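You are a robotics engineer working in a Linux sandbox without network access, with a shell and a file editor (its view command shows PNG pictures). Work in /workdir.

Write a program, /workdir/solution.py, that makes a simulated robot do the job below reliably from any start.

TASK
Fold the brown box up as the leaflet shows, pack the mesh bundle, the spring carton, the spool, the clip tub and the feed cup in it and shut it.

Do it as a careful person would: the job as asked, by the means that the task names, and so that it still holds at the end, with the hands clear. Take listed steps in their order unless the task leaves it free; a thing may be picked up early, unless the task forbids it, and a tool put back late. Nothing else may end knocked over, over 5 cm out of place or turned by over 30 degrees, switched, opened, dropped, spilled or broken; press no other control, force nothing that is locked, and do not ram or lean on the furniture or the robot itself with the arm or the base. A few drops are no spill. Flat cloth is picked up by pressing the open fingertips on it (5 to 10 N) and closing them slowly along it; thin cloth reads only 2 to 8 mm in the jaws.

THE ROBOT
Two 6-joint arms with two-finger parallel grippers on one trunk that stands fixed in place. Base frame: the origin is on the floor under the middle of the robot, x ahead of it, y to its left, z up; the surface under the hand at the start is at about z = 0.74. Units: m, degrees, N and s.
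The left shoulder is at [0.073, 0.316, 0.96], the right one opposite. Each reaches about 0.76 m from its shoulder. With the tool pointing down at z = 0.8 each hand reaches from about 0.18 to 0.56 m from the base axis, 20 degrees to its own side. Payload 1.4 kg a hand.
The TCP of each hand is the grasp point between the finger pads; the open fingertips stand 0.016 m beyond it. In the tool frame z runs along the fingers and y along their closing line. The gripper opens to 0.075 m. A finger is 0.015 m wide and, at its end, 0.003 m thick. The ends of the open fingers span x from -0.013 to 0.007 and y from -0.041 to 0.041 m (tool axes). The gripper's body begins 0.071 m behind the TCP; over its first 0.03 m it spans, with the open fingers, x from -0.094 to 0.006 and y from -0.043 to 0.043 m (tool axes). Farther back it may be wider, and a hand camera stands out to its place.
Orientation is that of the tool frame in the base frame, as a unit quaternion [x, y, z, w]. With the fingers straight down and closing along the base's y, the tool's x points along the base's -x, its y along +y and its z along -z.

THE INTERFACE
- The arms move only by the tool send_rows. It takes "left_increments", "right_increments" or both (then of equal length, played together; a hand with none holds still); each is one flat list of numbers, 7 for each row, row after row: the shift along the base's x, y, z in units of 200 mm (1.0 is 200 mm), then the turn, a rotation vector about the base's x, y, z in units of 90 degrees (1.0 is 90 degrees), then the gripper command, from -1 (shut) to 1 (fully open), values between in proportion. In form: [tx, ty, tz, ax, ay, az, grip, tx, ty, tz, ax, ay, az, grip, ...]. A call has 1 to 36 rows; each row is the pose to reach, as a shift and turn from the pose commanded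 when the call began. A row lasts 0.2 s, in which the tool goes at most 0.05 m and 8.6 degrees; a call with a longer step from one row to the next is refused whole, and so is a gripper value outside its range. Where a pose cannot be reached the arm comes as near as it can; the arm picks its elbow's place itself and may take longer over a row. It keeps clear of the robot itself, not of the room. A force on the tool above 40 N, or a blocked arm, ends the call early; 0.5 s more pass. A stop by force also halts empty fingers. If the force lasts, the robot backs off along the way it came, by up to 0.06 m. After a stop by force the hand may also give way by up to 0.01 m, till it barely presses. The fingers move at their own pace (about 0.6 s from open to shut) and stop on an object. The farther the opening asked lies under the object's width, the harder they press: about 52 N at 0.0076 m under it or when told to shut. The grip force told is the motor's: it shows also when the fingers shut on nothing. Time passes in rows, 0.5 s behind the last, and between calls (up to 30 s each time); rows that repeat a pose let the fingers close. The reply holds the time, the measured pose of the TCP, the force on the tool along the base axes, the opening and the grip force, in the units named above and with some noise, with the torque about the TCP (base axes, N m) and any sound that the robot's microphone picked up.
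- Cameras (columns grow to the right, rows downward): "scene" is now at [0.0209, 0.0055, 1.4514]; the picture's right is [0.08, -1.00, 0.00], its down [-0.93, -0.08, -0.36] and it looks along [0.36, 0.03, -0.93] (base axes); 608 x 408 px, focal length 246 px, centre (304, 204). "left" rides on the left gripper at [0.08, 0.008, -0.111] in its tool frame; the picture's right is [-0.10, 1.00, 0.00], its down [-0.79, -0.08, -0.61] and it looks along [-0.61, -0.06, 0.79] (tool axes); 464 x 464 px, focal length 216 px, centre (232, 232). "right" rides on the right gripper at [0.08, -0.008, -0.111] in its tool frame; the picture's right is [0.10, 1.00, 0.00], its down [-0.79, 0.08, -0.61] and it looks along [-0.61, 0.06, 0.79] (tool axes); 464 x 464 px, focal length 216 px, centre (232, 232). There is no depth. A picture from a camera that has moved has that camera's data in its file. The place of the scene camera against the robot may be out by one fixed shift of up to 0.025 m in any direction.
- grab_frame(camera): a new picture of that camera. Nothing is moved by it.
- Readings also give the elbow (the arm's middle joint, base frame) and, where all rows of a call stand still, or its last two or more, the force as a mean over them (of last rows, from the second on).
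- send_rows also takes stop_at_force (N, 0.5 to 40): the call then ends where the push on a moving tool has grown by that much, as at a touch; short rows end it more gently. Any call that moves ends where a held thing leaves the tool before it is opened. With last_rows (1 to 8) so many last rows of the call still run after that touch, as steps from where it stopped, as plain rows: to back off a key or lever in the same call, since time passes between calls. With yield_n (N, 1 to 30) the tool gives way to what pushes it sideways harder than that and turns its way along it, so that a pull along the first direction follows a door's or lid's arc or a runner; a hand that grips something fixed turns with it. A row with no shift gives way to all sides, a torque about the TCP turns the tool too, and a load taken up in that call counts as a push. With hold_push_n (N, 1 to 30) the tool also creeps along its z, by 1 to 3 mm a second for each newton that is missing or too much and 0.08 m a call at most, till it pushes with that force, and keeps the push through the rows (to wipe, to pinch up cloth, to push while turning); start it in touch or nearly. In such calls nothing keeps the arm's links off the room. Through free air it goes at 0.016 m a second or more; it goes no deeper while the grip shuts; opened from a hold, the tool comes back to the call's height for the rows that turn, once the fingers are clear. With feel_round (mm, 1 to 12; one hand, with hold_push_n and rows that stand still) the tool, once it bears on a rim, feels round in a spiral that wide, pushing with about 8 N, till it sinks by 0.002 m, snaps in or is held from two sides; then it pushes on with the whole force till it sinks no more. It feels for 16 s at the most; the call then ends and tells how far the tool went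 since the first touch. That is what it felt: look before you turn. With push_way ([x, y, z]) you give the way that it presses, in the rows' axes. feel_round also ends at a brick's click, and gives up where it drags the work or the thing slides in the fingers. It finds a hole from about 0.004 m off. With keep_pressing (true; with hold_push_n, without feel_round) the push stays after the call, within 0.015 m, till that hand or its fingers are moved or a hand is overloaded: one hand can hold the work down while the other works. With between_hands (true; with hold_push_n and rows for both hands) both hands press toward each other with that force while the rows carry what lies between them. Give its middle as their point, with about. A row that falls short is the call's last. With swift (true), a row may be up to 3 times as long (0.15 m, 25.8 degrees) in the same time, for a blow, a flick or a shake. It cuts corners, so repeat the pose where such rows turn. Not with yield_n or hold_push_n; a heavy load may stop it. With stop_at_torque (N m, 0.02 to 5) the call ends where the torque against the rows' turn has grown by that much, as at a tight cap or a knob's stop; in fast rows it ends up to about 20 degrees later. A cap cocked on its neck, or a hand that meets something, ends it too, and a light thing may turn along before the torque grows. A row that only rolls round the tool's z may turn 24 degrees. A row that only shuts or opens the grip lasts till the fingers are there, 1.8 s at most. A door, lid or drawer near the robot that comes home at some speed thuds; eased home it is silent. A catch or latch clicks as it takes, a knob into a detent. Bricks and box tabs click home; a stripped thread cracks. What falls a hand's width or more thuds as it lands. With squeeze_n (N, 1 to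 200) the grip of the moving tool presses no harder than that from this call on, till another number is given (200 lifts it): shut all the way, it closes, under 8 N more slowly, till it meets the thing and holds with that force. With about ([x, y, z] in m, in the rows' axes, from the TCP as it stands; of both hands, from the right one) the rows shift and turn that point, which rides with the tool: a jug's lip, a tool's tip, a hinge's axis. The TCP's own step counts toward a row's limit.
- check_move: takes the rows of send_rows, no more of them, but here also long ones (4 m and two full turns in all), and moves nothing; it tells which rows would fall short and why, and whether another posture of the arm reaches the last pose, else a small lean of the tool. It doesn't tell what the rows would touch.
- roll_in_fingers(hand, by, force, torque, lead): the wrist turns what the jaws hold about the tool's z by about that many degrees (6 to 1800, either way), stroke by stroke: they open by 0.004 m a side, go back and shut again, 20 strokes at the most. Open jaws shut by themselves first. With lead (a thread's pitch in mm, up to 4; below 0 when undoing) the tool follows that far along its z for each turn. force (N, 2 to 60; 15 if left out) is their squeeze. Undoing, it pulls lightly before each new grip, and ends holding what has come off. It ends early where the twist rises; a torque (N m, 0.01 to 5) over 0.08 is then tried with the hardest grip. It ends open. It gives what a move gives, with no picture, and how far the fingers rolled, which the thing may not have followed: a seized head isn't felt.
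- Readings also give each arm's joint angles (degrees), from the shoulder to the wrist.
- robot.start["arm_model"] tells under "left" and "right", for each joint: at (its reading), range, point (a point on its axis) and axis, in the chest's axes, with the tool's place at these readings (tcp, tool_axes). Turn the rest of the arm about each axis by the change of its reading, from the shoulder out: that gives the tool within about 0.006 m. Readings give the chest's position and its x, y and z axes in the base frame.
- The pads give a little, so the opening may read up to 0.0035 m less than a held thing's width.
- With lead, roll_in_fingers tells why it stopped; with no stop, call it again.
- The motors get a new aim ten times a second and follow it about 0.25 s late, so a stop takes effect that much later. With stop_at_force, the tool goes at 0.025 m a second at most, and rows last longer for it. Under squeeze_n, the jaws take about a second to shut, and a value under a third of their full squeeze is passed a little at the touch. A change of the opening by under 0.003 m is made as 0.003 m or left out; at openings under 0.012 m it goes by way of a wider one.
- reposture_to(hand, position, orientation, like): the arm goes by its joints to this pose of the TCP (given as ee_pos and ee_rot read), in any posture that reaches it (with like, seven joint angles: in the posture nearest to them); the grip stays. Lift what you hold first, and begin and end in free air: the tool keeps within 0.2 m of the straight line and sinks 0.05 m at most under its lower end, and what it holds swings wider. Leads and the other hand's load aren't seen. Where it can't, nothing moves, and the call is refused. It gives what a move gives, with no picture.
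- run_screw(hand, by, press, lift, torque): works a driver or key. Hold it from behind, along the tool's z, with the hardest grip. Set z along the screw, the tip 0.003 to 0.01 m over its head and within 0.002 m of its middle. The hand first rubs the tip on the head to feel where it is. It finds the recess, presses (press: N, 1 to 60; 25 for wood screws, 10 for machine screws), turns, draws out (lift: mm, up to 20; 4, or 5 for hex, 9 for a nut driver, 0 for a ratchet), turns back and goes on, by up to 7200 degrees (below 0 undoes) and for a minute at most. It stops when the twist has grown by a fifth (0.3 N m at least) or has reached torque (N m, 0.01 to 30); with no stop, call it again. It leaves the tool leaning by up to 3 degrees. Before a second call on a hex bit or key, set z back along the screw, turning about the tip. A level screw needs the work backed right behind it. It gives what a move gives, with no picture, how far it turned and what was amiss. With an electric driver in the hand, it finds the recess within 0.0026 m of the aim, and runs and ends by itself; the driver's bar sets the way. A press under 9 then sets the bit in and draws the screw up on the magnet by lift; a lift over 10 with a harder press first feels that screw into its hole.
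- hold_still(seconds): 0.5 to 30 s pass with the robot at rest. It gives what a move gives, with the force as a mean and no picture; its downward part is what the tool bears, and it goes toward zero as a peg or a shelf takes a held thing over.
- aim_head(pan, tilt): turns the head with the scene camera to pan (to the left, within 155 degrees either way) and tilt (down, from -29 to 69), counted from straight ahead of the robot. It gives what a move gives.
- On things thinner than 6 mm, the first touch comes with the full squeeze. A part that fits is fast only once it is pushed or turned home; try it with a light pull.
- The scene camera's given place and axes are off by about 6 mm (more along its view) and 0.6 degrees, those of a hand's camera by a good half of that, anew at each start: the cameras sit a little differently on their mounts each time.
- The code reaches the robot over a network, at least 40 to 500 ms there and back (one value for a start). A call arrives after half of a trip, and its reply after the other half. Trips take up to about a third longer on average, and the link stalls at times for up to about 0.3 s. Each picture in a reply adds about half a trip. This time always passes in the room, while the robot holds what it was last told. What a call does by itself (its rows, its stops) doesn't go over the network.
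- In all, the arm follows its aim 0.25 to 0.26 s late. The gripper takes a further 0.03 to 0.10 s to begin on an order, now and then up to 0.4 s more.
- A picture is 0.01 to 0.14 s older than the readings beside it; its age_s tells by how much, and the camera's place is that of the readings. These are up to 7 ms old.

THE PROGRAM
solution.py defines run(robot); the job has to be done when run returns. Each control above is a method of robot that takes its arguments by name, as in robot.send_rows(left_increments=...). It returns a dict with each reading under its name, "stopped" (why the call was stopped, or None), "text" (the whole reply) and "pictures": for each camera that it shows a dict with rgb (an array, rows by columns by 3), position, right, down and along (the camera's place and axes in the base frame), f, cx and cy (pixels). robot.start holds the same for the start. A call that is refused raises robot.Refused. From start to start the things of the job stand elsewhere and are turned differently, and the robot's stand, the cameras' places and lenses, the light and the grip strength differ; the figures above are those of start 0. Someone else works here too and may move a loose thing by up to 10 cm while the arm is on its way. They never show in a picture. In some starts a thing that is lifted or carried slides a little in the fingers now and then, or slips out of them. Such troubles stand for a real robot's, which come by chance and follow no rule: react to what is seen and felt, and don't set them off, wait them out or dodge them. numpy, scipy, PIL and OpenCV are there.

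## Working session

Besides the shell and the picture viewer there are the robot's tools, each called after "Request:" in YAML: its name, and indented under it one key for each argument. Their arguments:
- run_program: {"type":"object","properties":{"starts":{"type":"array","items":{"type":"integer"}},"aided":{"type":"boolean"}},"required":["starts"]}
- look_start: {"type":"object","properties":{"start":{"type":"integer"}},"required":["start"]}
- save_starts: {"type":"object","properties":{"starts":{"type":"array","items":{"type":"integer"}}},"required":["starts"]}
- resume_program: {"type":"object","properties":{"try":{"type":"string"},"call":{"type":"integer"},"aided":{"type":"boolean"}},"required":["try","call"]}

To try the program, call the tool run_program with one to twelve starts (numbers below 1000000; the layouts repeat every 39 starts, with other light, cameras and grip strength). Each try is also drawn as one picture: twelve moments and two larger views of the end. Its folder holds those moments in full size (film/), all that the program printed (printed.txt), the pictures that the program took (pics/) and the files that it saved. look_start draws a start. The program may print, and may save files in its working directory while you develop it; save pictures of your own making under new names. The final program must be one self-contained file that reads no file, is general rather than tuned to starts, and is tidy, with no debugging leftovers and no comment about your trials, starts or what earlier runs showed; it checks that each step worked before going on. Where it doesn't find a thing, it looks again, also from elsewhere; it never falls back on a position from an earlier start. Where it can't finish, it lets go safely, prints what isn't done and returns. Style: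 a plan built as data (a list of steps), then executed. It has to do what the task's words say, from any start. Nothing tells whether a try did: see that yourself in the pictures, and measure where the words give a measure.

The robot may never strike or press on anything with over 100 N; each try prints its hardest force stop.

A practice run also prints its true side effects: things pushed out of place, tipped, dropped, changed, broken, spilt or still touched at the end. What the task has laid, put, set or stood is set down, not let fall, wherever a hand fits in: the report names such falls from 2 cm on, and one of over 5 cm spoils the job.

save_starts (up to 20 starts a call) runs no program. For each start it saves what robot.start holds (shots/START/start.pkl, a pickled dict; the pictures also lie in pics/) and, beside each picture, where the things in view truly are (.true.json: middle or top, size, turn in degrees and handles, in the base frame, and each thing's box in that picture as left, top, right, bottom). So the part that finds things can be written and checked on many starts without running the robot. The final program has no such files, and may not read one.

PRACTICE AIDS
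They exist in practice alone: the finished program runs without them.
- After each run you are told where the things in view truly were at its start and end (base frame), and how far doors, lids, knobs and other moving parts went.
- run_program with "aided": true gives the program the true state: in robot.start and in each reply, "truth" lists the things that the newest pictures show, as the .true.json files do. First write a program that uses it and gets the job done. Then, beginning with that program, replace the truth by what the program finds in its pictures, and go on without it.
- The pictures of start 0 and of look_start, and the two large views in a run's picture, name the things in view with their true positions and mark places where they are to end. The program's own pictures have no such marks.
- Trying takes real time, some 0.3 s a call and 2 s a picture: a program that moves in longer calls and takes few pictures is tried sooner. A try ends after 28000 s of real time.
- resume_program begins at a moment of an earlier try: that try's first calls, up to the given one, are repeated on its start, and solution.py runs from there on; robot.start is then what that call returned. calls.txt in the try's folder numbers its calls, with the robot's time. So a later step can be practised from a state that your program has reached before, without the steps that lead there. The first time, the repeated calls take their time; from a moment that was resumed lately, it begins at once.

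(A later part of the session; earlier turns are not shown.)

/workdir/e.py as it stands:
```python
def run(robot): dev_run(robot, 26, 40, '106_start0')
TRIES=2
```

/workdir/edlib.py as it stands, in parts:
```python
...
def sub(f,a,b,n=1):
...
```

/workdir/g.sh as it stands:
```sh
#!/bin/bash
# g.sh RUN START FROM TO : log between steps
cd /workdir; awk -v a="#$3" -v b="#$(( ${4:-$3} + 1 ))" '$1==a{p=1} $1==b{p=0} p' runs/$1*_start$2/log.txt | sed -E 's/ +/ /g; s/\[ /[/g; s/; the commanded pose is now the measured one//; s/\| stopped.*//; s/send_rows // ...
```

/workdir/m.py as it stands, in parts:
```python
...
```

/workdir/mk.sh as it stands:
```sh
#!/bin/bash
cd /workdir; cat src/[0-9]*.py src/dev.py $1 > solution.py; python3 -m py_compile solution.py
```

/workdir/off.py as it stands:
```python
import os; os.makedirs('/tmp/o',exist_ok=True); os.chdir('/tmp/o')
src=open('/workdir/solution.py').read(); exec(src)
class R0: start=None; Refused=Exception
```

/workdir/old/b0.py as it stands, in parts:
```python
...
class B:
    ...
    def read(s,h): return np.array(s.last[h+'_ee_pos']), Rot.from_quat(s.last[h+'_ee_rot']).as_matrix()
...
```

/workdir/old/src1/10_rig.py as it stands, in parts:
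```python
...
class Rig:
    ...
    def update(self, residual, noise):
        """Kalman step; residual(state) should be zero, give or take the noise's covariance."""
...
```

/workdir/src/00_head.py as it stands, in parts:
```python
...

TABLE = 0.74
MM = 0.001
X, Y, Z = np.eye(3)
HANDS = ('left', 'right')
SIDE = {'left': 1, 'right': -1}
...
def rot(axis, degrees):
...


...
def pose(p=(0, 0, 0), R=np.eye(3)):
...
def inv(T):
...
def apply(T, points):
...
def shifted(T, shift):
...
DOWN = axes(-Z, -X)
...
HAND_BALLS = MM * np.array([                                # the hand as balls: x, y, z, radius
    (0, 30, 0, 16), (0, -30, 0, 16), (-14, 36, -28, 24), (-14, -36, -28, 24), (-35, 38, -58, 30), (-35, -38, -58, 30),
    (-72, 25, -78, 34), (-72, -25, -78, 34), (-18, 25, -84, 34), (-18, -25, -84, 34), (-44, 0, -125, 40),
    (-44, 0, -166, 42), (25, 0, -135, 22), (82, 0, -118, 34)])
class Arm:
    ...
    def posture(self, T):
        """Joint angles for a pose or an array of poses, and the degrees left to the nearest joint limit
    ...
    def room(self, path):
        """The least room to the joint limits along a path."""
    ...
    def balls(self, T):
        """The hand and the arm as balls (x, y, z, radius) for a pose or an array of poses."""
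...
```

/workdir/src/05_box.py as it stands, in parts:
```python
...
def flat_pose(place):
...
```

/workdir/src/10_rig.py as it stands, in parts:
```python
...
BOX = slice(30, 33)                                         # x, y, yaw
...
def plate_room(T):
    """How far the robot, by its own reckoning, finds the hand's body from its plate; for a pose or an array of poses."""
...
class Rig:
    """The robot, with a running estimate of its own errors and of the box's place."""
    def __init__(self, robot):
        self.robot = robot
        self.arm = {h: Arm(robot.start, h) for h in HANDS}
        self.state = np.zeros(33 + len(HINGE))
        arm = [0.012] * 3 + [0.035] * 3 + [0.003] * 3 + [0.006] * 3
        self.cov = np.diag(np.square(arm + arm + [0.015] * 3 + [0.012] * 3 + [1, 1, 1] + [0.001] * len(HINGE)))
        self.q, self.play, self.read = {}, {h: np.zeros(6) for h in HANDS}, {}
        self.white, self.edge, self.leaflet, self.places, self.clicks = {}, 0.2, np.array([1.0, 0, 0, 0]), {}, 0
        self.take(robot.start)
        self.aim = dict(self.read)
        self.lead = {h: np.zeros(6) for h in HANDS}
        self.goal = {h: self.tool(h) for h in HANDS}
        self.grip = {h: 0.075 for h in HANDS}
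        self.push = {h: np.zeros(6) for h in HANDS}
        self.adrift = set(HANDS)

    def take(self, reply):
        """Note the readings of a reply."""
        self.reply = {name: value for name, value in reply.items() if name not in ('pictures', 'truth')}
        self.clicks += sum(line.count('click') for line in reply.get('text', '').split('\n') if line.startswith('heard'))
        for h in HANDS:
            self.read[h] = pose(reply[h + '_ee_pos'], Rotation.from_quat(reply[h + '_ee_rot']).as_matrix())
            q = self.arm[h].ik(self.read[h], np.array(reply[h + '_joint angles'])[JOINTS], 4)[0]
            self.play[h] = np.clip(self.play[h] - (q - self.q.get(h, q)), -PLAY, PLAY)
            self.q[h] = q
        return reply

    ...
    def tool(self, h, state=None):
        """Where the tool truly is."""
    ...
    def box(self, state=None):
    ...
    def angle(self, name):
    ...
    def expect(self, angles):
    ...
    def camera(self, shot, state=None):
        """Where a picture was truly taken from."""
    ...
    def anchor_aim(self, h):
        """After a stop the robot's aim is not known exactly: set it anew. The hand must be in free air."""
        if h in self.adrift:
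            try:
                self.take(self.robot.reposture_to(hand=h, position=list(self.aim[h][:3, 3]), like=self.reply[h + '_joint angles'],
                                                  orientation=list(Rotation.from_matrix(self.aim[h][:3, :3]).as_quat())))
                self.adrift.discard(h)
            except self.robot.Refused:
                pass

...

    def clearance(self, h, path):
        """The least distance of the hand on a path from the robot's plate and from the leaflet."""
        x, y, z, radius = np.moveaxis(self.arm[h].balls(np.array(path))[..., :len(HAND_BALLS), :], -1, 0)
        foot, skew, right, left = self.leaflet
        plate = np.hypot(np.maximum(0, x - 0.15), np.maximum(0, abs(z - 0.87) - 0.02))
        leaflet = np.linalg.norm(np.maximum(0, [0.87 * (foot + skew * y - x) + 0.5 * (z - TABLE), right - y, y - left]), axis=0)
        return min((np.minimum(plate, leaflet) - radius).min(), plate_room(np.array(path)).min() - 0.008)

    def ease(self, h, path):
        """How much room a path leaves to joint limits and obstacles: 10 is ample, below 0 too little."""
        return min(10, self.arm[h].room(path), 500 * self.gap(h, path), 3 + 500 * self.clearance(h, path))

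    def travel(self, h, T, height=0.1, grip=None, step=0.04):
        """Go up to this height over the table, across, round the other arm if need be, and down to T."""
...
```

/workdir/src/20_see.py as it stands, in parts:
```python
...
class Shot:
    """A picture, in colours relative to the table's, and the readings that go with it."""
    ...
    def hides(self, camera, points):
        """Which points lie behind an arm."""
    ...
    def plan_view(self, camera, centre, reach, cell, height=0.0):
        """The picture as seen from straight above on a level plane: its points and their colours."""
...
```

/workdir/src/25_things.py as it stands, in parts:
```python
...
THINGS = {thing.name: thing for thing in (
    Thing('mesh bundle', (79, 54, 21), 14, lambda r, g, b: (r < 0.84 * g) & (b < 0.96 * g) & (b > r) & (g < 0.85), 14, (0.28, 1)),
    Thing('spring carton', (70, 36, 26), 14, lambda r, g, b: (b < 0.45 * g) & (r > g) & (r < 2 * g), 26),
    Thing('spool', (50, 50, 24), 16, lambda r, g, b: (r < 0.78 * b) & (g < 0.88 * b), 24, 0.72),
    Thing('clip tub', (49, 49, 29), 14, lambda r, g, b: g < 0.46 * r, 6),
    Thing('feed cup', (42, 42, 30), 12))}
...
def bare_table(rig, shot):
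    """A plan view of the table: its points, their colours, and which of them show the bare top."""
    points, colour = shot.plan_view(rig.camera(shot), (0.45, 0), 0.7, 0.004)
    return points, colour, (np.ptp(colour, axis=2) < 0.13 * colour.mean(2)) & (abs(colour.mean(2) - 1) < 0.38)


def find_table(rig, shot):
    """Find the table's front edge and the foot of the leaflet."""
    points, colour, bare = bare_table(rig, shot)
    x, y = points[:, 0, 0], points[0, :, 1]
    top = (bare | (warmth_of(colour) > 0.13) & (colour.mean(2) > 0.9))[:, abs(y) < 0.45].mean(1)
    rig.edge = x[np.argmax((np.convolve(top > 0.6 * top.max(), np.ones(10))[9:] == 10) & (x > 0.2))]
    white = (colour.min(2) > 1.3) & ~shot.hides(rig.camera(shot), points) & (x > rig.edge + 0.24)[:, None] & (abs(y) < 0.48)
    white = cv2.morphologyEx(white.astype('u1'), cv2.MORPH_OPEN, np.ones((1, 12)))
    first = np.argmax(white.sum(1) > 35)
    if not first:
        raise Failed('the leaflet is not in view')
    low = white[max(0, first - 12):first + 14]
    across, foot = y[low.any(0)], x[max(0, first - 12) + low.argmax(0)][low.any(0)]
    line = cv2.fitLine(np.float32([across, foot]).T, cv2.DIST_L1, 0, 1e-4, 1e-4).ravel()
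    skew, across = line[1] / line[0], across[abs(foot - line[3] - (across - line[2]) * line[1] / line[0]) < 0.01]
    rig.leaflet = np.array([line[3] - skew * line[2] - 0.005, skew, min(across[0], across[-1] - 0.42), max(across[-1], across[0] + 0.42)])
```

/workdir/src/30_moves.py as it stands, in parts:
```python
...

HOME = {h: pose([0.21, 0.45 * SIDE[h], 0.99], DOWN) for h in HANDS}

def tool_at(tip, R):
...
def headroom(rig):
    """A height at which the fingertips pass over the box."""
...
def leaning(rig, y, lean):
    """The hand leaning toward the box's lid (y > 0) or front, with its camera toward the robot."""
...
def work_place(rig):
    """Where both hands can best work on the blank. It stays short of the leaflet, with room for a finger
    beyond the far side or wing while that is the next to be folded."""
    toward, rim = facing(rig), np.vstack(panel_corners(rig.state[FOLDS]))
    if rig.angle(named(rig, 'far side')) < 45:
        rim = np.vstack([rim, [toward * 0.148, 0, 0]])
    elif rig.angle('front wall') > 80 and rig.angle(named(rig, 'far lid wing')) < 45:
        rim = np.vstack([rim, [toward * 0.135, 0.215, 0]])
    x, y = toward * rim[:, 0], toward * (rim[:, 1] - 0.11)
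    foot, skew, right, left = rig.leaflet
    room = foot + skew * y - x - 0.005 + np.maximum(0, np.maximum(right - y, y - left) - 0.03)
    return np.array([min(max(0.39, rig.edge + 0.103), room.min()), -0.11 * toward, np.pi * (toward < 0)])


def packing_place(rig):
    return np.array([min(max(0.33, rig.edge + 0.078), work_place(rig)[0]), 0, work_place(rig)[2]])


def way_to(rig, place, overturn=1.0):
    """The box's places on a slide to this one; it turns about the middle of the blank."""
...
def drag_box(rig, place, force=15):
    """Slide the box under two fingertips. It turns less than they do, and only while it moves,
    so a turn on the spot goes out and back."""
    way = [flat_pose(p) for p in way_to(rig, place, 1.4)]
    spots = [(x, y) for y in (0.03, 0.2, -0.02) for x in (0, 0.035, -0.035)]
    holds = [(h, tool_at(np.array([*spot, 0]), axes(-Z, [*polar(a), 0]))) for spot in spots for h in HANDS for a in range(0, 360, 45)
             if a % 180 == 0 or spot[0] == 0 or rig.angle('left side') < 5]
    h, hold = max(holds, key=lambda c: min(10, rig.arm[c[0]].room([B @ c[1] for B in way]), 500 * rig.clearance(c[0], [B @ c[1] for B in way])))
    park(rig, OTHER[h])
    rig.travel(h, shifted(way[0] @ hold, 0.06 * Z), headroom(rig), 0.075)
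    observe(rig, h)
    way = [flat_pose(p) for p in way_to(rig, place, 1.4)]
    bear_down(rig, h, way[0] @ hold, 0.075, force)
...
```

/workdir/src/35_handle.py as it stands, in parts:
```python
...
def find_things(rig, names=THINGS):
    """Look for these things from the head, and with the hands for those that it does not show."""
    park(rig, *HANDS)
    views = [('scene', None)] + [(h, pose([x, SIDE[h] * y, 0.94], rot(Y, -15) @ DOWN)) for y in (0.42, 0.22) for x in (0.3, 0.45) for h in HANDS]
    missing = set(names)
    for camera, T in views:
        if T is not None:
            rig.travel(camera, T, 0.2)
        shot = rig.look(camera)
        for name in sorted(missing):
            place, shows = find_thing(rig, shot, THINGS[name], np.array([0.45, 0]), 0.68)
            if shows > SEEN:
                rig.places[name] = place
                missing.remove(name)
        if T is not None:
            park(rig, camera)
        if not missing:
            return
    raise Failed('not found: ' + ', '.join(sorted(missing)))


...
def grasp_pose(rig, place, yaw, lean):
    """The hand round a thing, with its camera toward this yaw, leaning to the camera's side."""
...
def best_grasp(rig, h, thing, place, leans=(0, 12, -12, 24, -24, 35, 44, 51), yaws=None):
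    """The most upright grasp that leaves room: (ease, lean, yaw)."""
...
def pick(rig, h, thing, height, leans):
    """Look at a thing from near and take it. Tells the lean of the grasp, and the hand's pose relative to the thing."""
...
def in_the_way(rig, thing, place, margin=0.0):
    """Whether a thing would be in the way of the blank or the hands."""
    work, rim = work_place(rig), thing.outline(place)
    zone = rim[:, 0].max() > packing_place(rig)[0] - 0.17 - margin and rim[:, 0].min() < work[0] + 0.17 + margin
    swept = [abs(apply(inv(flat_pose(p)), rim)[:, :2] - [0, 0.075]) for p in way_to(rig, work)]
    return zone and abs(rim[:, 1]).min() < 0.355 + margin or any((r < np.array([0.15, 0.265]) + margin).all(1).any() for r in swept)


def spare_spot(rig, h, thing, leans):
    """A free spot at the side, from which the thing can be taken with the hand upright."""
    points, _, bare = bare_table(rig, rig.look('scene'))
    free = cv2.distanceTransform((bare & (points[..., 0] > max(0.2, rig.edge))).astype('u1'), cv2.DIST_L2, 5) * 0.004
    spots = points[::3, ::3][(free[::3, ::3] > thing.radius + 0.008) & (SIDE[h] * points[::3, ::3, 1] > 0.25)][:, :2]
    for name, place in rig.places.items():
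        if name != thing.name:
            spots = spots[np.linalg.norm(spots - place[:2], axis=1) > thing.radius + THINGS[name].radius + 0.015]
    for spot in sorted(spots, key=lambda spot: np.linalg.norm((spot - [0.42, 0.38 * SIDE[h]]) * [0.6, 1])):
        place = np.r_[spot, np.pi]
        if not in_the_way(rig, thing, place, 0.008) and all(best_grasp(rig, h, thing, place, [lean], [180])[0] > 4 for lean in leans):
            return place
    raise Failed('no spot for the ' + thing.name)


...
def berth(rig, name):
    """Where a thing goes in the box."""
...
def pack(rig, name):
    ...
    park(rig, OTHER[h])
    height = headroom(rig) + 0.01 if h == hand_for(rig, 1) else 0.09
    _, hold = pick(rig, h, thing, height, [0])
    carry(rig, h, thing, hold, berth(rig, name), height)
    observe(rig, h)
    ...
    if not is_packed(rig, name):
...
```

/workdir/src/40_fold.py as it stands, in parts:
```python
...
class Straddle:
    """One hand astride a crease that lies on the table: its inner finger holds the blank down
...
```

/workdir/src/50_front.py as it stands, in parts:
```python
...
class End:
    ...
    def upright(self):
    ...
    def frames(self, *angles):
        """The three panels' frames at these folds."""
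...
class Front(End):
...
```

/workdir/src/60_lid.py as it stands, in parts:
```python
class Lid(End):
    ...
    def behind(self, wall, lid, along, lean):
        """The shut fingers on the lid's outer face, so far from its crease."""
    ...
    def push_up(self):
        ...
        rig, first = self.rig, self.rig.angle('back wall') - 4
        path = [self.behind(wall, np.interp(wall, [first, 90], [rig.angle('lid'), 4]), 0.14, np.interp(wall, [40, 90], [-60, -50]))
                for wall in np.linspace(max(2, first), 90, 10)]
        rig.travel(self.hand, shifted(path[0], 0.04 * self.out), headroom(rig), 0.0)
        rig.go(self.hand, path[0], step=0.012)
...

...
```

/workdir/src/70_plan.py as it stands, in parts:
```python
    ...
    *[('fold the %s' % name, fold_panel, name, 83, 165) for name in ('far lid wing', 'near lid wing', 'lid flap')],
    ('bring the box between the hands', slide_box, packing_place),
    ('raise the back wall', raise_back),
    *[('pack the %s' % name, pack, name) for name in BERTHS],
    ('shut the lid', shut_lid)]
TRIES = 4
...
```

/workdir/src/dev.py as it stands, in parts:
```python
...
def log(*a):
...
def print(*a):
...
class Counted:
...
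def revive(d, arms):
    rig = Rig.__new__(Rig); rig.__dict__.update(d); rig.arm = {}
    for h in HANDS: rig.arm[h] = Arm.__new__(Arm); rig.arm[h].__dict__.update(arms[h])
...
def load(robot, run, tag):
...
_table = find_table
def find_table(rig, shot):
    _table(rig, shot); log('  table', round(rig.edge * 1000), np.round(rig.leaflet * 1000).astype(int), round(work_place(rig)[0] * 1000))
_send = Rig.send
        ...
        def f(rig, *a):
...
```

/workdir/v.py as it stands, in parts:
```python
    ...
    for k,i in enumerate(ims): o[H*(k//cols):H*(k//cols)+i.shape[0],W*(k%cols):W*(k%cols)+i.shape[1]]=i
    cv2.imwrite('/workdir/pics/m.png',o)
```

View /workdir/runs/108_start0/film.png

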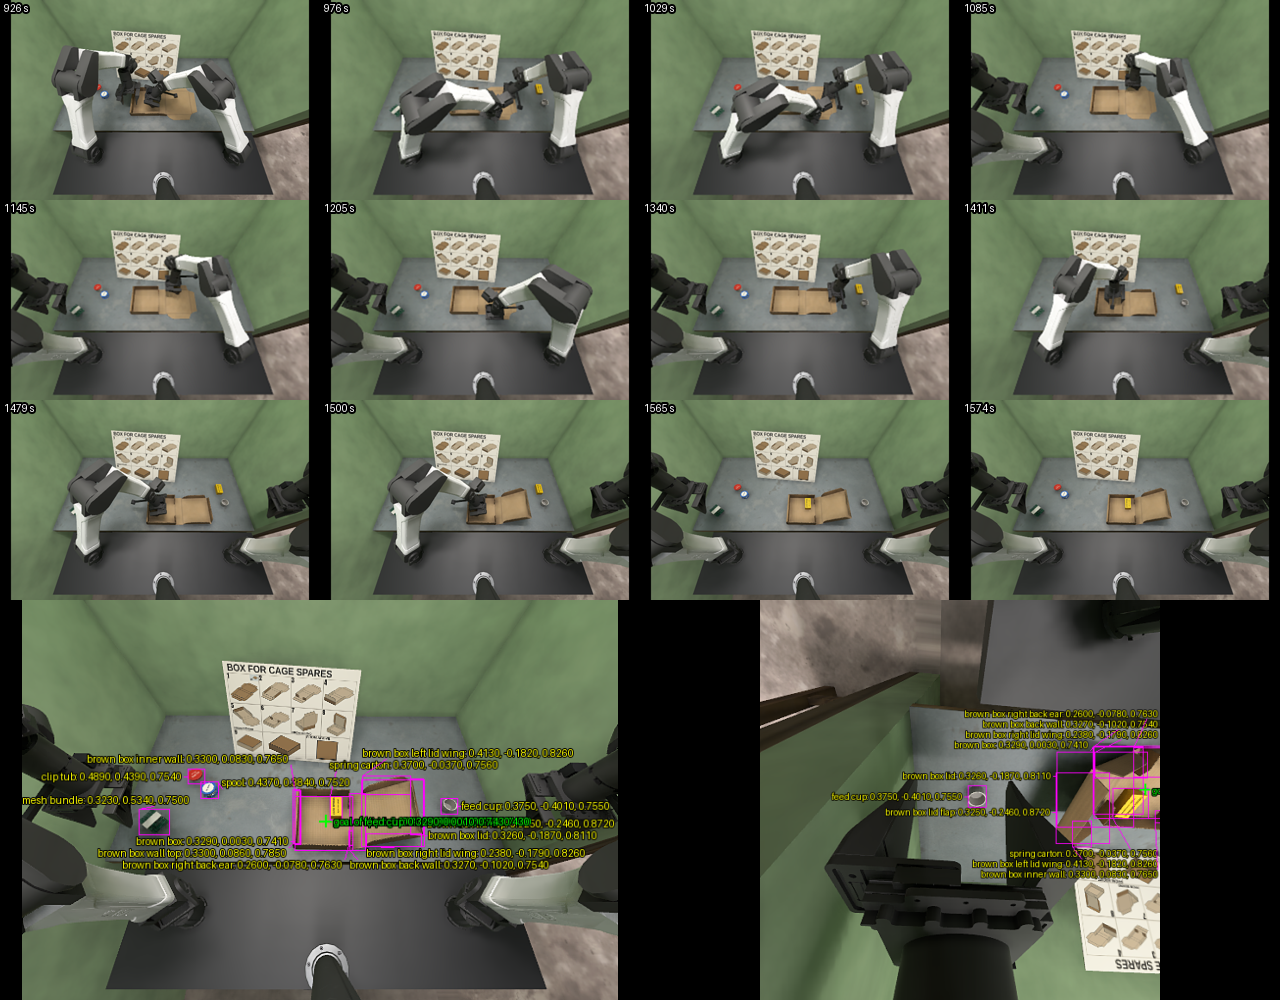

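```bash
cd /workdir && cat > /tmp/t2.py <<'E'
import pickle,cv2,numpy as np,glob,json
ims=[]
for s in range(0,39):
    st=pickle.load(open(f'/workdir/shots/{s}/start.pkl','rb')); p=st['pictures']['scene']
    xs=np.arange(0.95,0.1,-0.005); ys=np.arange(0.8,-0.8,-0.005)
    P=np.stack(np.meshgrid(xs,ys,[0.74],indexing='ij'),-1)[:,:,0]-p['position']
    z=P@p['along']; u=p['cx']+p['f']*(P@p['right'])/z; v=p['cy']+p['f']*(P@p['down'])/z
    im=cv2.remap(p['rgb'][...,::-1].copy(),u.astype('f4'),v.astype('f4'),cv2.INTER_LINEAR)
    for y in (0.6,-0.6): c=int((0.8-y)/0.005); im[::4,c]=(0,0,255)
    cv2.putText(im,str(s),(3,14),0,0.5,(0,255,255),1); ims.append(im)
ims.append(0*ims[0])
o=np.vstack([np.hstack(ims[k:k+5]) for k in range(0,40,5)]); cv2.imwrite('/workdir/pics/m.png',o); print(o.shape)
E
python3 /tmp/t2.py
```

```text
(1360, 1600, 3)
```

View /workdir/pics/m.png

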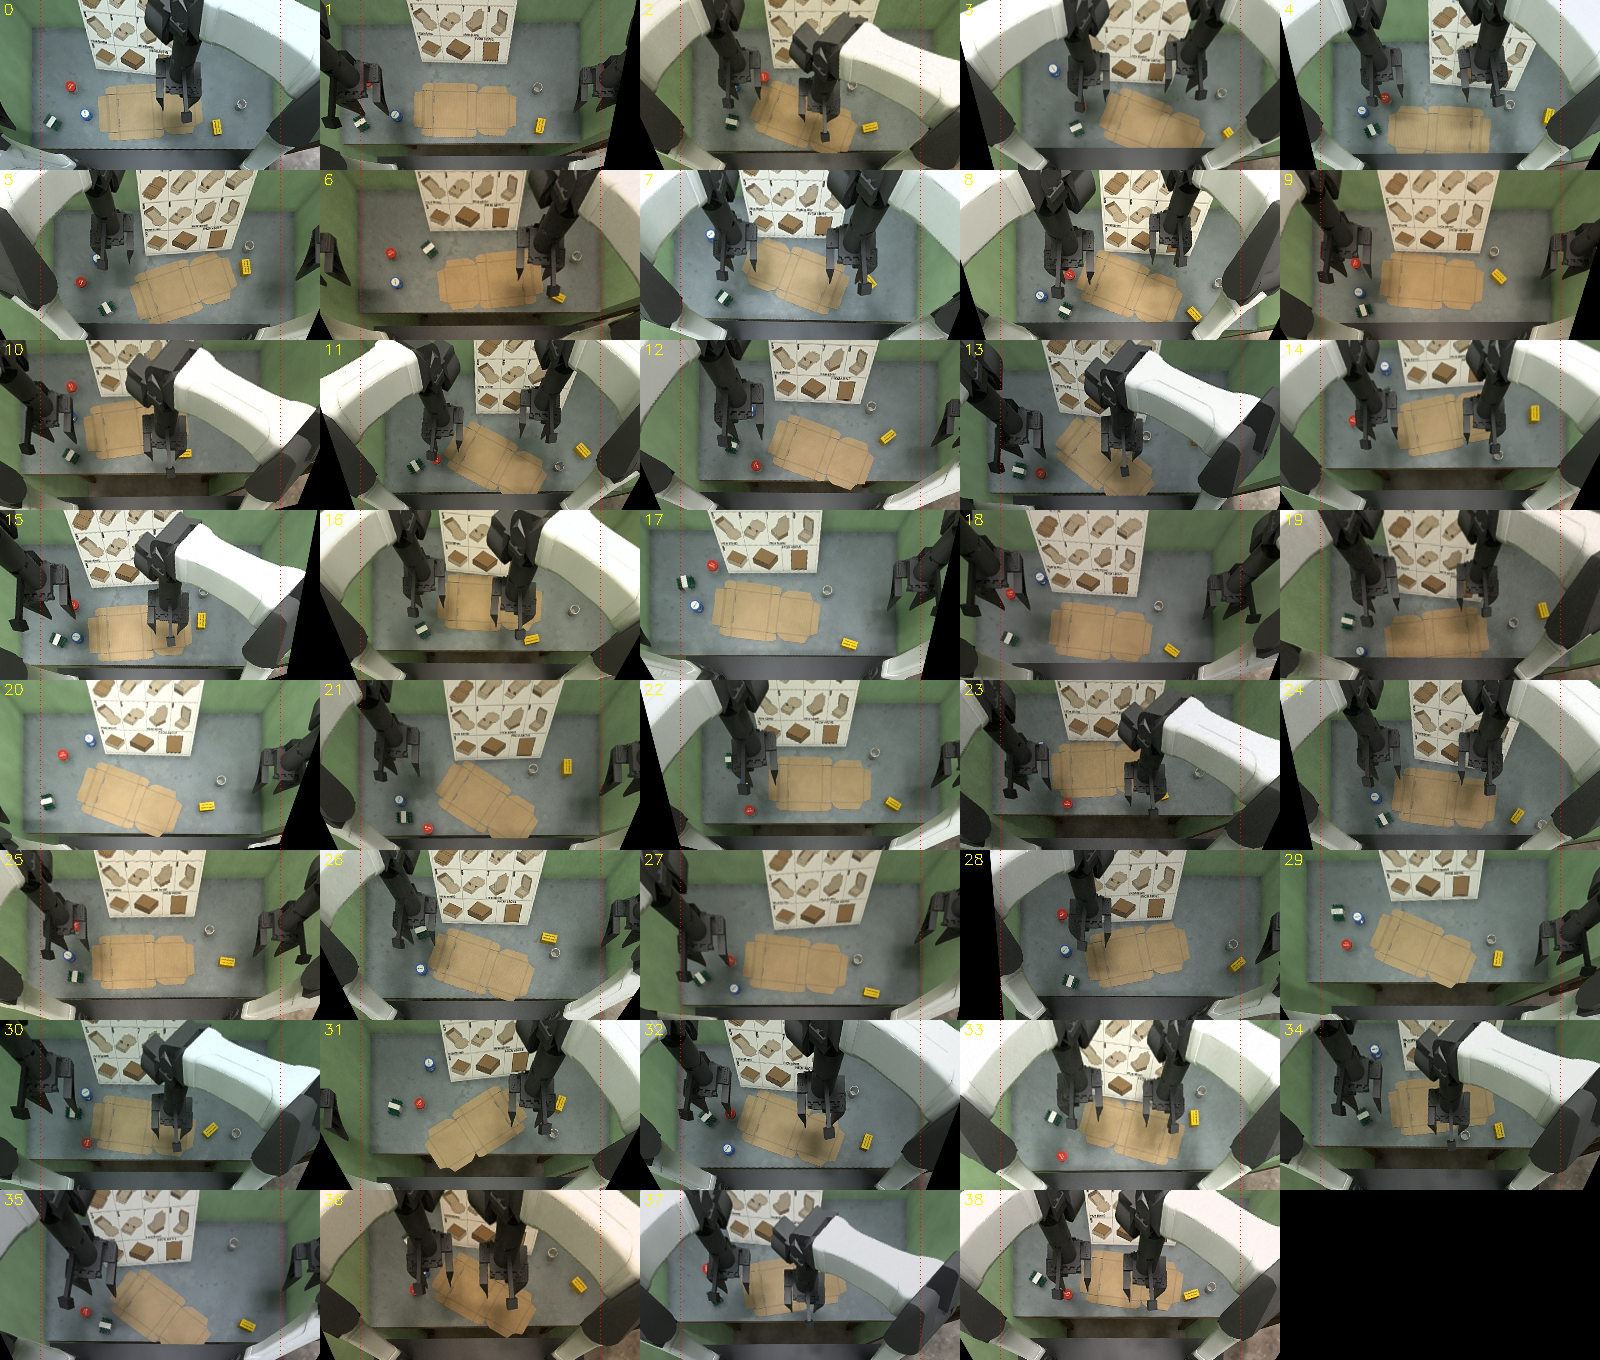

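```bash
cd /workdir && cat > /tmp/t3.py <<'E'
exec(open('/workdir/off.py').read())
import builtins; P=builtins.print
for s in range(39):
    st=pickle.load(open(f'/workdir/shots/{s}/start.pkl','rb')); R=R0(); R.start=st; rig=Rig(R)
    sh=Shot(rig,'scene',st['pictures']['scene'])
    pts,col,bare=bare_table(rig,sh)
    pts,col=sh.plan_view(rig.camera(sh),(0.45,0),0.8,0.004)
    x,y=pts[:,0,0],pts[0,:,1]; rows=(x>0.34)&(x<0.72)
    g=np.nan_to_num(col[...,1]/np.maximum(col[...,0],col[...,2]))
    bare=(np.ptp(col, axis=2) < 0.13 * col.mean(2)) & (abs(col.mean(2) - 1) < 0.38)
    wall=(g>1.12)[rows].mean(0); top=((g<1.08)&(col.mean(2)>0.5))[rows].mean(0)
    d=top-wall; c=np.cumsum(d)
    right=y[np.argmin(np.where(y<-0.4,c,np.inf))]; left=y[np.argmax(np.where(y>0.4,c,-np.inf))]
    step=np.convolve(d,np.r_[np.ones(8),-np.ones(8)],'same'); n=300
    sc=step[:-n]-step[n:]; mid=y[sc.argmax()]+0.6
    P(s,round(right,3),round(left,3),round(left-right,3),'|',round(mid,3),round(sc.max(),1), round(np.percentile(g[rows][:,abs(y-mid)>0.62],60),2), [round(st[h+'_ee_pos'][1],2) for h in HANDS])
d,arms,n=pickle.load(open('/workdir/runs/108_start0/cp_28.pkl','rb')); rig=revive(d,arms)
th=THINGS['mesh bundle']; pl=rig.places['mesh bundle']; e,l,yw=best_grasp(rig,'left',th,pl,[0]); P(pl,e,l,yw)
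B=rig.arm['left'].balls(shifted(grasp_pose(rig,pl,yw,0),0.065*Z)); P(np.round((B[:,1]+B[:,3])*1000))
E
python3 /tmp/t3.py
```

```text
0 -0.8 0.64 1.44 | 0.044 19.2 1.12 [0.52, -0.04]
1 -0.5 0.696 1.196 | 0.104 8.4 1.03 [0.34, -0.37]
2 -0.8 0.8 1.6 | -0.056 10.4 0.96 [0.2, -0.06]
3 -0.8 0.788 1.588 | -0.104 11.8 0.95 [0.11, -0.19]
4 -0.8 0.536 1.336 | -0.06 14.5 0.97 [0.18, -0.12]
5 -0.676 0.8 1.476 | -0.068 22.0 0.97 [0.17, -0.45]
6 -0.8 0.612 1.412 | 0.016 16.4 1.12 [0.45, -0.17]
7 -0.8 0.8 1.6 | 0.02 14.3 1.09 [0.23, -0.09]
8 -0.8 0.8 1.6 | -0.076 9.1 1.06 [0.11, -0.17]
9 -0.56 0.64 1.2 | 0.044 17.7 1.13 [0.27, -0.39]
10 -0.76 0.696 1.456 | 0.108 9.1 0.96 [0.33, -0.01]
11 -0.8 0.8 1.6 | -0.12 6.4 0.95 [0.13, -0.17]
12 -0.692 0.512 1.204 | -0.088 22.4 1.12 [0.14, -0.54]
13 -0.796 0.668 1.464 | 0.072 9.1 1.01 [0.28, -0.01]
14 -0.8 0.8 1.6 | -0.02 13.7 0.97 [0.21, -0.12]
15 -0.724 0.696 1.42 | -0.08 6.2 1.0 [0.32, -0.0]
16 -0.8 0.8 1.6 | -0.056 7.8 0.95 [0.18, -0.07]
17 -0.492 0.752 1.244 | 0.156 18.4 1.04 [0.54, -0.37]
18 -0.468 0.724 1.192 | 0.128 10.5 1.13 [0.3, -0.37]
19 -0.8 0.552 1.352 | -0.044 12.7 1.11 [0.18, -0.12]
20 -0.512 0.684 1.196 | 0.092 18.7 1.13 [0.53, -0.37]
21 -0.596 0.608 1.204 | 0.008 26.2 1.13 [0.25, -0.43]
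22 -0.708 0.748 1.456 | -0.1 15.5 1.08 [0.12, -0.52]
23 -0.8 0.636 1.436 | 0.044 12.2 1.02 [0.3, -0.05]
24 -0.8 0.548 1.348 | -0.048 12.5 0.98 [0.19, -0.11]
25 -0.528 0.664 1.192 | 0.072 21.1 1.12 [0.28, -0.4]
26 -0.632 0.572 1.204 | -0.024 23.8 1.07 [0.18, -0.5]
27 -0.6 0.604 1.204 | 0.008 13.3 1.13 [0.27, -0.44]
28 -0.708 0.632 1.34 | -0.1 18.5 0.94 [0.09, -0.48]
29 -0.548 0.668 1.216 | 0.068 21.5 1.13 [0.51, -0.4]
30 -0.8 0.668 1.468 | 0.076 6.4 0.98 [0.29, -0.04]
31 -0.8 0.548 1.348 | -0.044 17.8 1.12 [0.47, -0.13]
32 -0.8 0.616 1.416 | 0.02 14.9 1.01 [0.28, -0.05]
33 -0.8 0.8 1.6 | -0.2 7.5 0.98 [0.12, -0.12]
34 -0.8 0.64 1.44 | 0.044 14.9 0.97 [0.21, -0.05]
35 -0.636 0.572 1.208 | -0.028 23.0 1.13 [0.17, -0.5]
36 -0.8 0.8 1.6 | -0.04 10.5 0.97 [0.12, -0.08]
37 -0.8 0.8 1.6 | 0.064 11.2 0.97 [0.21, -0.03]
38 -0.8 0.8 1.6 | -0.06 10.1 0.95 [0.15, -0.06]
[0.3 0.5 1. ] 9.867508577098672 0 237.0
[567. 535. 590. 551. 615. 574. 643. 616. 598. 570. 612. 614. 536. 500. 384. 405. 425. 445. 486. 507. 523. 554. 586. 617.]
```

```bash
cd /workdir && cat > /tmp/t1.py <<'E'
exec(open('/workdir/off.py').read())
import builtins; P=builtins.print
d,arms,n=pickle.load(open('/workdir/runs/106_start0/cp_26.pkl','rb')); rig=revive(d,arms)
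def ext(h,path):
    B=rig.arm[h].balls(np.array(path)); e=SIDE[h]*B[...,1]+B[...,3]
    return round(e[:,:14].max()*1000), round(e[:,14:].max()*1000), round(rig.arm[h].room(path))
for x in (0.33,0.39):
  for y in (0,0.05,0.1,0.14):
    rig.state[BOX]=x,y,np.pi; lid=Lid(rig); rig.expect({'back wall':5})
    path=[lid.behind(w,4,0.14,np.interp(w,[40,90],[-60,-50])) for w in np.linspace(2,90,6)]+[lid.behind(90, l, np.interp(l, [0, 45, 76], [0.14, 0.135, 0.115]), np.interp(l, [0, 76], [-50, -40])) for l in (10,40,70,90)]
    path=[shifted(path[0],0.04*lid.out),shifted(path[1],0.05*lid.out)]+path
    P('lid',x,y,ext('right',path), 'pack', ext('right',[grasp_pose(rig,berth(rig,n),180,0) for n in ('spring carton','feed cup')]), ext('left',[grasp_pose(rig,berth(rig,n),180,0) for n in ('mesh bundle','clip tub','spool')]))
for x in (0.35,0.41):
  for y in (0.07,0.09,0.11,0.14):
    rig.state[BOX]=x,y,np.pi; f=Front(rig); aside=0.05*f.upright[:,0]; path=[]
    for wall in (14,35,60,80):
        outer = apply(f.frames(wall, 0, 0)[0], [0, np.interp(wall, [30, 80], [-0.1235, -0.117]), -0.002]) + aside
        path.append(f.tool(outer, np.interp(wall, [35, 80], [-48, -62]), -0.0375))
    path.append(shifted(path[0], 0.04 * f.out + 0.012 * Z))
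    T=f.tool(apply(f.frames(0,0,42)[2],[0,-0.156,0]),-48); rig.expect({'lid flap':0}); g=Straddle(rig,'lid flap')
    P('front',x,y,ext('left',path),ext('left',[shifted(T,-0.045*T[:3,2]),shifted(T,0.04*f.out)]),'flap',g.hand,ext(g.hand,[g.pose(0,0.06,0.07)]), 'pin', ext('right',[tool_at(apply(rig.box(), [0, 0.22, 0]), leaning(rig, 1, 35))]))
for z,t in ((1.08,18),(1.08,25),(1.06,15)):
    H=pose([0.2,0.365,z],rot(Y,-t)@DOWN); P(z,t,rig.arm['left'].posture(H),ext('left',[H]))
E
python3 /tmp/t1.py
```

```text
lid 0.33 0 (509, 533, 17) pack (108, 314, 38) (100, 314, 39)
lid 0.33 0.05 (459, 475, 29) pack (58, 308, 29) (150, 320, 44)
lid 0.33 0.1 (409, 417, 28) pack (8, 301, -15) (200, 327, 48)
lid 0.33 0.14 (369, 388, 28) pack (-32, 296, -48) (241, 332, 45)
lid 0.39 0 (509, 529, 11) pack (108, 315, 27) (100, 314, 24)
lid 0.39 0.05 (459, 472, 23) pack (58, 308, -16) (150, 321, 33)
lid 0.39 0.1 (409, 415, 28) pack (8, 302, -52) (200, 327, 38)
lid 0.39 0.14 (369, 386, 28) pack (-32, 300, -83) (241, 333, 41)
front 0.35 0.07 (385, 393, 26) (439, 448, 42) flap right (301, 353, -47) pin (296, 345, 53)
front 0.35 0.09 (405, 412, 27) (459, 470, 38) flap right (281, 347, -43) pin (276, 340, 54)
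front 0.35 0.11 (425, 434, 27) (479, 493, 34) flap right (261, 340, -39) pin (256, 337, 54)
front 0.35 0.14 (455, 468, 30) (509, 526, 27) flap right (231, 334, -34) pin (226, 332, 55)
front 0.41 0.07 (385, 393, 26) (439, 446, 35) flap right (301, 346, -50) pin (296, 345, 53)
front 0.41 0.09 (405, 411, 26) (459, 468, 31) flap right (281, 339, -47) pin (276, 340, 54)
front 0.41 0.11 (425, 432, 27) (479, 490, 27) flap right (261, 337, -43) pin (256, 337, 54)
front 0.41 0.14 (455, 466, 29) (509, 523, 21) flap right (231, 333, -39) pin (226, 333, 55)
1.08 18 (array([-26.5, -25.6,  99.8,  89.6,  82.1, -25.3]), np.float64(-1.6294685608773989)) (433, 401, -2)
1.08 25 (array([-30.6, -30.9, 103.3,  85.7,  77.6, -28.2]), np.float64(2.2625454790874784)) (433, 396, 2)
1.06 15 (array([-25. , -25.3, 104.5,  87.2,  83.7, -24.2]), np.float64(0.7847817090270723)) (433, 403, 1)
```

```bash
cd /workdir && python3 - <<'E'
exec(open('/workdir/edlib.py').read())
sub('30_moves.py', "HOME = {h: pose([0.21, 0.45 * SIDE[h], 0.99], DOWN) for h in HANDS}", "HOME = {h: pose([0.235, 0.365 * SIDE[h], 1.07], rot(Y, -25) @ DOWN) for h in HANDS}")
sub('00_head.py', "TABLE = 0.74\n", "TABLE = 0.74\nHALF_TABLE = 0.6        # from the table's middle to the wall at either end\n")
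sub('10_rig.py', "        self.white, self.edge, self.leaflet, self.places, self.clicks = {}, 0.2, np.array([1.0, 0, 0, 0]), {}, 0",
 "        self.edge, self.middle, self.leaflet = 0.2, 0.0, np.array([1.0, 0, 0, 0])\n        self.white, self.places, self.clicks = {}, {}, 0")
s=open('src/10_rig.py').read()
i=s.index('    def clearance'); j=s.index('    def ease')
s=s[:i]+'''    def clearance(self, h, path):
        """The least distance of the hand on a path from the robot's plate and from the leaflet, and of the arm from the walls."""
        x, y, z, radius = np.moveaxis(self.arm[h].balls(np.array(path)), -1, 0)
        foot, skew, right, left = self.leaflet
        hand = np.arange(x.shape[-1]) < len(HAND_BALLS)
        plate = np.hypot(np.maximum(0, x - 0.15), np.maximum(0, abs(z - 0.87) - 0.02))
        leaflet = np.linalg.norm(np.maximum(0, [0.87 * (foot + skew * y - x) + 0.5 * (z - TABLE), right - y, y - left]), axis=0)
        wall = HALF_TABLE - abs(y - self.middle) - np.where(hand, 0.012, 0.04)
        return min((np.minimum(plate, leaflet) - radius)[..., hand].min(), (wall - radius).min(), plate_room(np.array(path)).min() - 0.008)

'''+s[j:]
open('src/10_rig.py','w').write(s)
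sub('25_things.py', '''    """Find the table's front edge and the foot of the leaflet."""
    points, colour, bare = bare_table(rig, shot)
    x, y = points[:, 0, 0], points[0, :, 1]
''', '''    """Find the table's ends, its front edge and the foot of the leaflet."""
    points, colour, bare = bare_table(rig, shot)
    x, y = points[:, 0, 0], points[0, :, 1]
    green = np.clip((colour[..., 1] / colour[..., ::2].max(2) - 1.08) / 0.03, -1, 1)
    green = np.nan_to_num(green * (colour.mean(2) > 0.3) * ~shot.hides(rig.camera(shot), points))[(x > 0.33) & (x < 0.74)].mean(0)
    rise, cells = np.convolve(green, np.r_[np.ones(8), -np.ones(8)], 'same'), round(2 * HALF_TABLE / (y[1] - y[0]))
    rig.middle = y[np.argmax(rise[cells:] - rise[:-cells])] + HALF_TABLE
''')
sub('25_things.py', "(0.45, 0), 0.7, 0.004)", "(0.45, 0), 0.78, 0.004)")
sub('25_things.py', "[:, abs(y) < 0.45].mean(1)", "[:, abs(y - rig.middle) < 0.45].mean(1)")
sub('30_moves.py', "    x, y = toward * rim[:, 0], toward * (rim[:, 1] - 0.11)\n", "    across = 0.25 * rig.middle - 0.11 * toward\n    x, y = toward * rim[:, 0], toward * rim[:, 1] + across\n")
sub('30_moves.py', "room.min()), -0.11 * toward, np.pi", "room.min()), across, np.pi")
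sub('30_moves.py', "work_place(rig)[0]), 0, work_place(rig)[2]])", "work_place(rig)[0]), 0.3 * rig.middle, work_place(rig)[2]])")
sub('30_moves.py', "    spots = [(x, y) for y in (0.03, 0.2, -0.02) for x in (0, 0.035, -0.035)]", "    spots = [(x, y) for y in ((0.03, 0.2, -0.02) if rig.angle('back wall') < 10 else (-0.01,)) for x in (0, 0.035, -0.035)]")
sub('35_handle.py', '''    zone = rim[:, 0].max() > packing_place(rig)[0] - 0.17 - margin and rim[:, 0].min() < work[0] + 0.17 + margin
    swept = [abs(apply(inv(flat_pose(p)), rim)[:, :2] - [0, 0.075]) for p in way_to(rig, work)]
    return zone and abs(rim[:, 1]).min() < 0.355 + margin or any((r < np.array([0.15, 0.265]) + margin).all(1).any() for r in swept)''',
'''    zones = [(p, 0.15, -0.19, 0.34) for p in way_to(rig, work)] + [(work, 0.17, -0.245, 0.44), (packing_place(rig), 0.17, -0.2, 0.29)]
    return any((abs(apply(inv(flat_pose(p)), rim)[:, :2] - [0, (front + back) / 2]) < np.array([side, (back - front) / 2]) + margin).all(1).any()
               for p, side, front, back in zones)''')
sub('35_handle.py', "[0.42, 0.38 * SIDE[h]]", "[0.42, 0.38 * SIDE[h] + 0.25 * rig.middle]")
sub('35_handle.py', "pose([x, SIDE[h] * y, 0.94], rot(Y, -15) @ DOWN)) for y in (0.42, 0.22)", "pose([x, SIDE[h] * y + rig.middle, 0.94], rot(Y, -15) @ DOWN)) for y in (0.42, 0.22)")
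sub('35_handle.py', "np.array([0.45, 0]), 0.68)", "np.array([0.45, rig.middle]), 0.6)")
sub('35_handle.py', "    _, hold = pick(rig, h, thing, height, [0])", "    lean = max((0, 10, 20), key=lambda lean: min(12, rig.arm[h].room([shifted(grasp_pose(rig, berth(rig, name), 180, lean), z * Z) for z in (0, 0.08)])) - 0.01 * lean)\n    _, hold = pick(rig, h, thing, height, [lean])")
sub('70_plan.py', '''    ('bring the box between the hands', slide_box, packing_place),
    ('raise the back wall', raise_back),
''', '''    ('raise the back wall', raise_back),
    ('bring the box between the hands', slide_box, packing_place),
''')
sub('60_lid.py', '''        path = [self.behind(wall, np.interp(wall, [first, 90], [rig.angle('lid'), 4]), 0.14, np.interp(wall, [40, 90], [-60, -50]))
                for wall in np.linspace(max(2, first), 90, 10)]
        rig.travel(self.hand, shifted(path[0], 0.04 * self.out), headroom(rig), 0.0)''', '''        path = [self.behind(wall, np.interp(wall, [first, 90], [rig.angle('lid'), 4]), 0.14, np.interp(wall, [10, 28], [-60, -50]))
                for wall in np.linspace(max(2, first), 90, 10)]
        rig.travel(self.hand, shifted(path[0], 0.038 * self.out), headroom(rig), 0.0)''')
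sub('dev.py', "log('  table', round(rig.edge * 1000),", "log('  table', round(rig.edge * 1000), round(rig.middle * 1000),")
sub('dev.py', "    rig = Rig.__new__(Rig); rig.__dict__.update(d)", "    rig = Rig.__new__(Rig); rig.middle = 0.044; rig.__dict__.update(d)")
E
./mk.sh e.py; cat > /tmp/t3.py <<'E'
exec(open('/workdir/off.py').read())
import builtins; P=builtins.print
out=[]
for s in range(39):
    st=pickle.load(open(f'/workdir/shots/{s}/start.pkl','rb')); R=R0(); R.start=st; rig=Rig(R)
    sh=Shot(rig,'scene',st['pictures']['scene'])
    try: _table(rig,sh)
    except Failed as e: pass
    out.append(f'{s}:{rig.middle*1000:.0f}')
P(*out)
P(rig.arm['left'].posture(HOME['left']))
E
python3 /tmp/t3.py
```

```text
0:44 1:104 2:-68 3:108 4:-72 5:-68 6:16 7:-48 8:120 9:48 10:-180 11:120 12:-88 13:68 14:-64 15:-168 16:-92 17:152 18:140 19:-48 20:88 21:8 22:-100 23:40 24:-56 25:80 26:-24 27:8 28:-100 29:68 30:-180 31:-48 32:20 33:-152 34:-56 35:-28 36:-120 37:68 38:-88
(array([-24.2, -26.3, 104.1,  79.2,  80. , -22.1]), np.float64(8.768942068737545))
```

```bash
cd /workdir
printf "def run(robot): dev_run(robot, 28, 40, '108_start0')\nTRIES=2\n" > e.py && ./mk.sh e.py
```

```text
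(no output)
```

Request:
resume_program:
  try: "108_start0"
  call: 705
  aided: true

```text
start 0: the program ran to its end; ended at 1575 s after 14 calls; force stops 0; side effects: none; picture: runs/109_start0/film.png
truly, at the start (base frame, m): brown box middle [0.38, 0.136, 0.741], turned -176.0 degrees; mesh bundle middle [0.323, 0.534, 0.75], turned 56.0 degrees; brown box inside top [0.38, 0.134, 0.743], turned -176.0 degrees; spring carton middle [0.298, -0.258, 0.753], turned 9.0 degrees; spool middle [0.361, 0.371, 0.752], turned 5.0 degrees; clip tub middle [0.489, 0.439, 0.754], turned 139.0 degrees; feed cup middle [0.405, -0.374, 0.755], turned 1.0 degrees; brown box right back ear middle [0.275, 0.021, 0.741], turned to 0.0 degrees (shut 90.0, open 0.0); brown box right lid wing middle [0.291, -0.085, 0.741], turned to 0.0 degrees (shut 90.0, open 0.0); brown box back wall middle [0.387, 0.028, 0.741], turned to -0.0 degrees (shut 90.0, open 0.0); brown box lid middle [0.394, -0.075, 0.741], turned to 0.0 degrees (shut 90.0, open 0.0); brown box right side middle [0.267, 0.128, 0.741], turned to 0.0 degrees (shut 90.0, open 0.0); brown box lid flap middle [0.401, -0.173, 0.741], turned to 0.0 degrees (shut 90.0, open 0.0); brown box left lid wing middle [0.498, -0.071, 0.741], turned to 0.0 degrees (shut 90.0, open 0.0); brown box left back ear middle [0.5, 0.036, 0.741], turned to 0.0 degrees (shut 90.0, open 0.0); brown box right front ear middle [0.26, 0.238, 0.741], turned to -0.0 degrees (shut 90.0, open 0.0)
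truly, at the end (base frame, m): brown box middle [0.329, 0.003, 0.741], turned 179.0 degrees; mesh bundle middle [0.323, 0.534, 0.75], turned 56.0 degrees; brown box inside top [0.329, 0.001, 0.743], turned 179.0 degrees; spring carton middle [0.37, -0.037, 0.756], turned 0.0 degrees; spool middle [0.437, 0.384, 0.752], turned -10.0 degrees; clip tub middle [0.489, 0.439, 0.754], turned 139.0 degrees; feed cup middle [0.375, -0.401, 0.755], turned 15.0 degrees; brown box lid flap middle [0.325, -0.246, 0.872], turned to 84.4 degrees (shut 90.0, open 0.0); brown box right lid wing middle [0.238, -0.179, 0.826], turned to 88.5 degrees (shut 90.0, open 0.0); brown box lid middle [0.326, -0.187, 0.811], turned to -0.0 degrees (shut 90.0, open 0.0); brown box left lid wing middle [0.413, -0.182, 0.826], turned to 87.5 degrees (shut 90.0, open 0.0); brown box wall top middle [0.33, 0.086, 0.785], turned to 77.5 degrees (shut 90.0, open 0.0); brown box right back ear middle [0.26, -0.078, 0.763], turned to 93.6 degrees (shut 90.0, open 0.0); brown box back wall middle [0.327, -0.102, 0.754], turned to 34.0 degrees (shut 90.0, open 0.0); brown box inner wall middle [0.33, 0.083, 0.765], turned to 101.3 degrees (shut 90.0, open 0.0)
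truly, parts that move: brown box right back ear turns from 90 (shut) to 0 (open) degrees: 0 at the start, 0 to 93.6 on the way, 93.6 at the end; brown box right lid wing turns from 90 (shut) to 0 (open) degrees: 0 at the start, 0 to 88.5 on the way, 88.5 at the end; brown box back wall turns from 90 (shut) to 0 (open) degrees: -0 at the start, -0 to 34 on the way, 34 at the end; brown box lid turns from 90 (shut) to 0 (open) degrees: 0 at the start, -1.3 to 13.1 on the way, -0 at the end; brown box right side turns from 90 (shut) to 0 (open) degrees: 0 at the start, 0 to 89.7 on the way, 89.6 at the end; brown box lid flap turns from 90 (shut) to 0 (open) degrees: 0 at the start, 0 to 89.6 on the way, 84.4 at the end; brown box left lid wing turns from 90 (shut) to 0 (open) degrees: 0 at the start, 0 to 87.5 on the way, 87.5 at the end; brown box left back ear turns from 90 (shut) to 0 (open) degrees: 0 at the start, 0 to 93 on the way, 93 at the end
```

```bash
cd /workdir && ./g.sh 109 0 28 40
```

```text
#28 pack the mesh bundle @705 t0
 ! 707 ['the left forearm leant on something, up to 11 N'] | None
 708 l mesh b q1.24 [310 537] e[-13 3] 1
 ! 709 ['the left forearm leant on something, up to 16 N', 'stopped in row 4 (left hand): the arm was blocked (forearm on something outside)', [1, 0]] 
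 PRINT pack the mesh bundle: stopped in row 4 (left hand): the arm was blocked (forearm on something outside)
 715 s 461 0.95 (335 6 180) e[6 3 0.8] L=4/-0 FL=92/84 RLW=85/88 LLW=91/88
 ! 716 ['the left forearm leant on something, up to 39 N', 'stopped in row 14 (left hand): the arm was blocked', [3, 0]] 
 PRINT pack the mesh bundle: stopped in row 14 (left hand): the arm was blocked
 PRINT Not done: pack the mesh bundle; pack the clip tub; pack the feed cup; pack the spool; shut the lid
#end @719 t1574 pics 2
```

```bash
cd /workdir && ./m.py 108 2 1.3 film/03 film/07 film/02 film/05
```

```text
(1040, 1664, 3)
```

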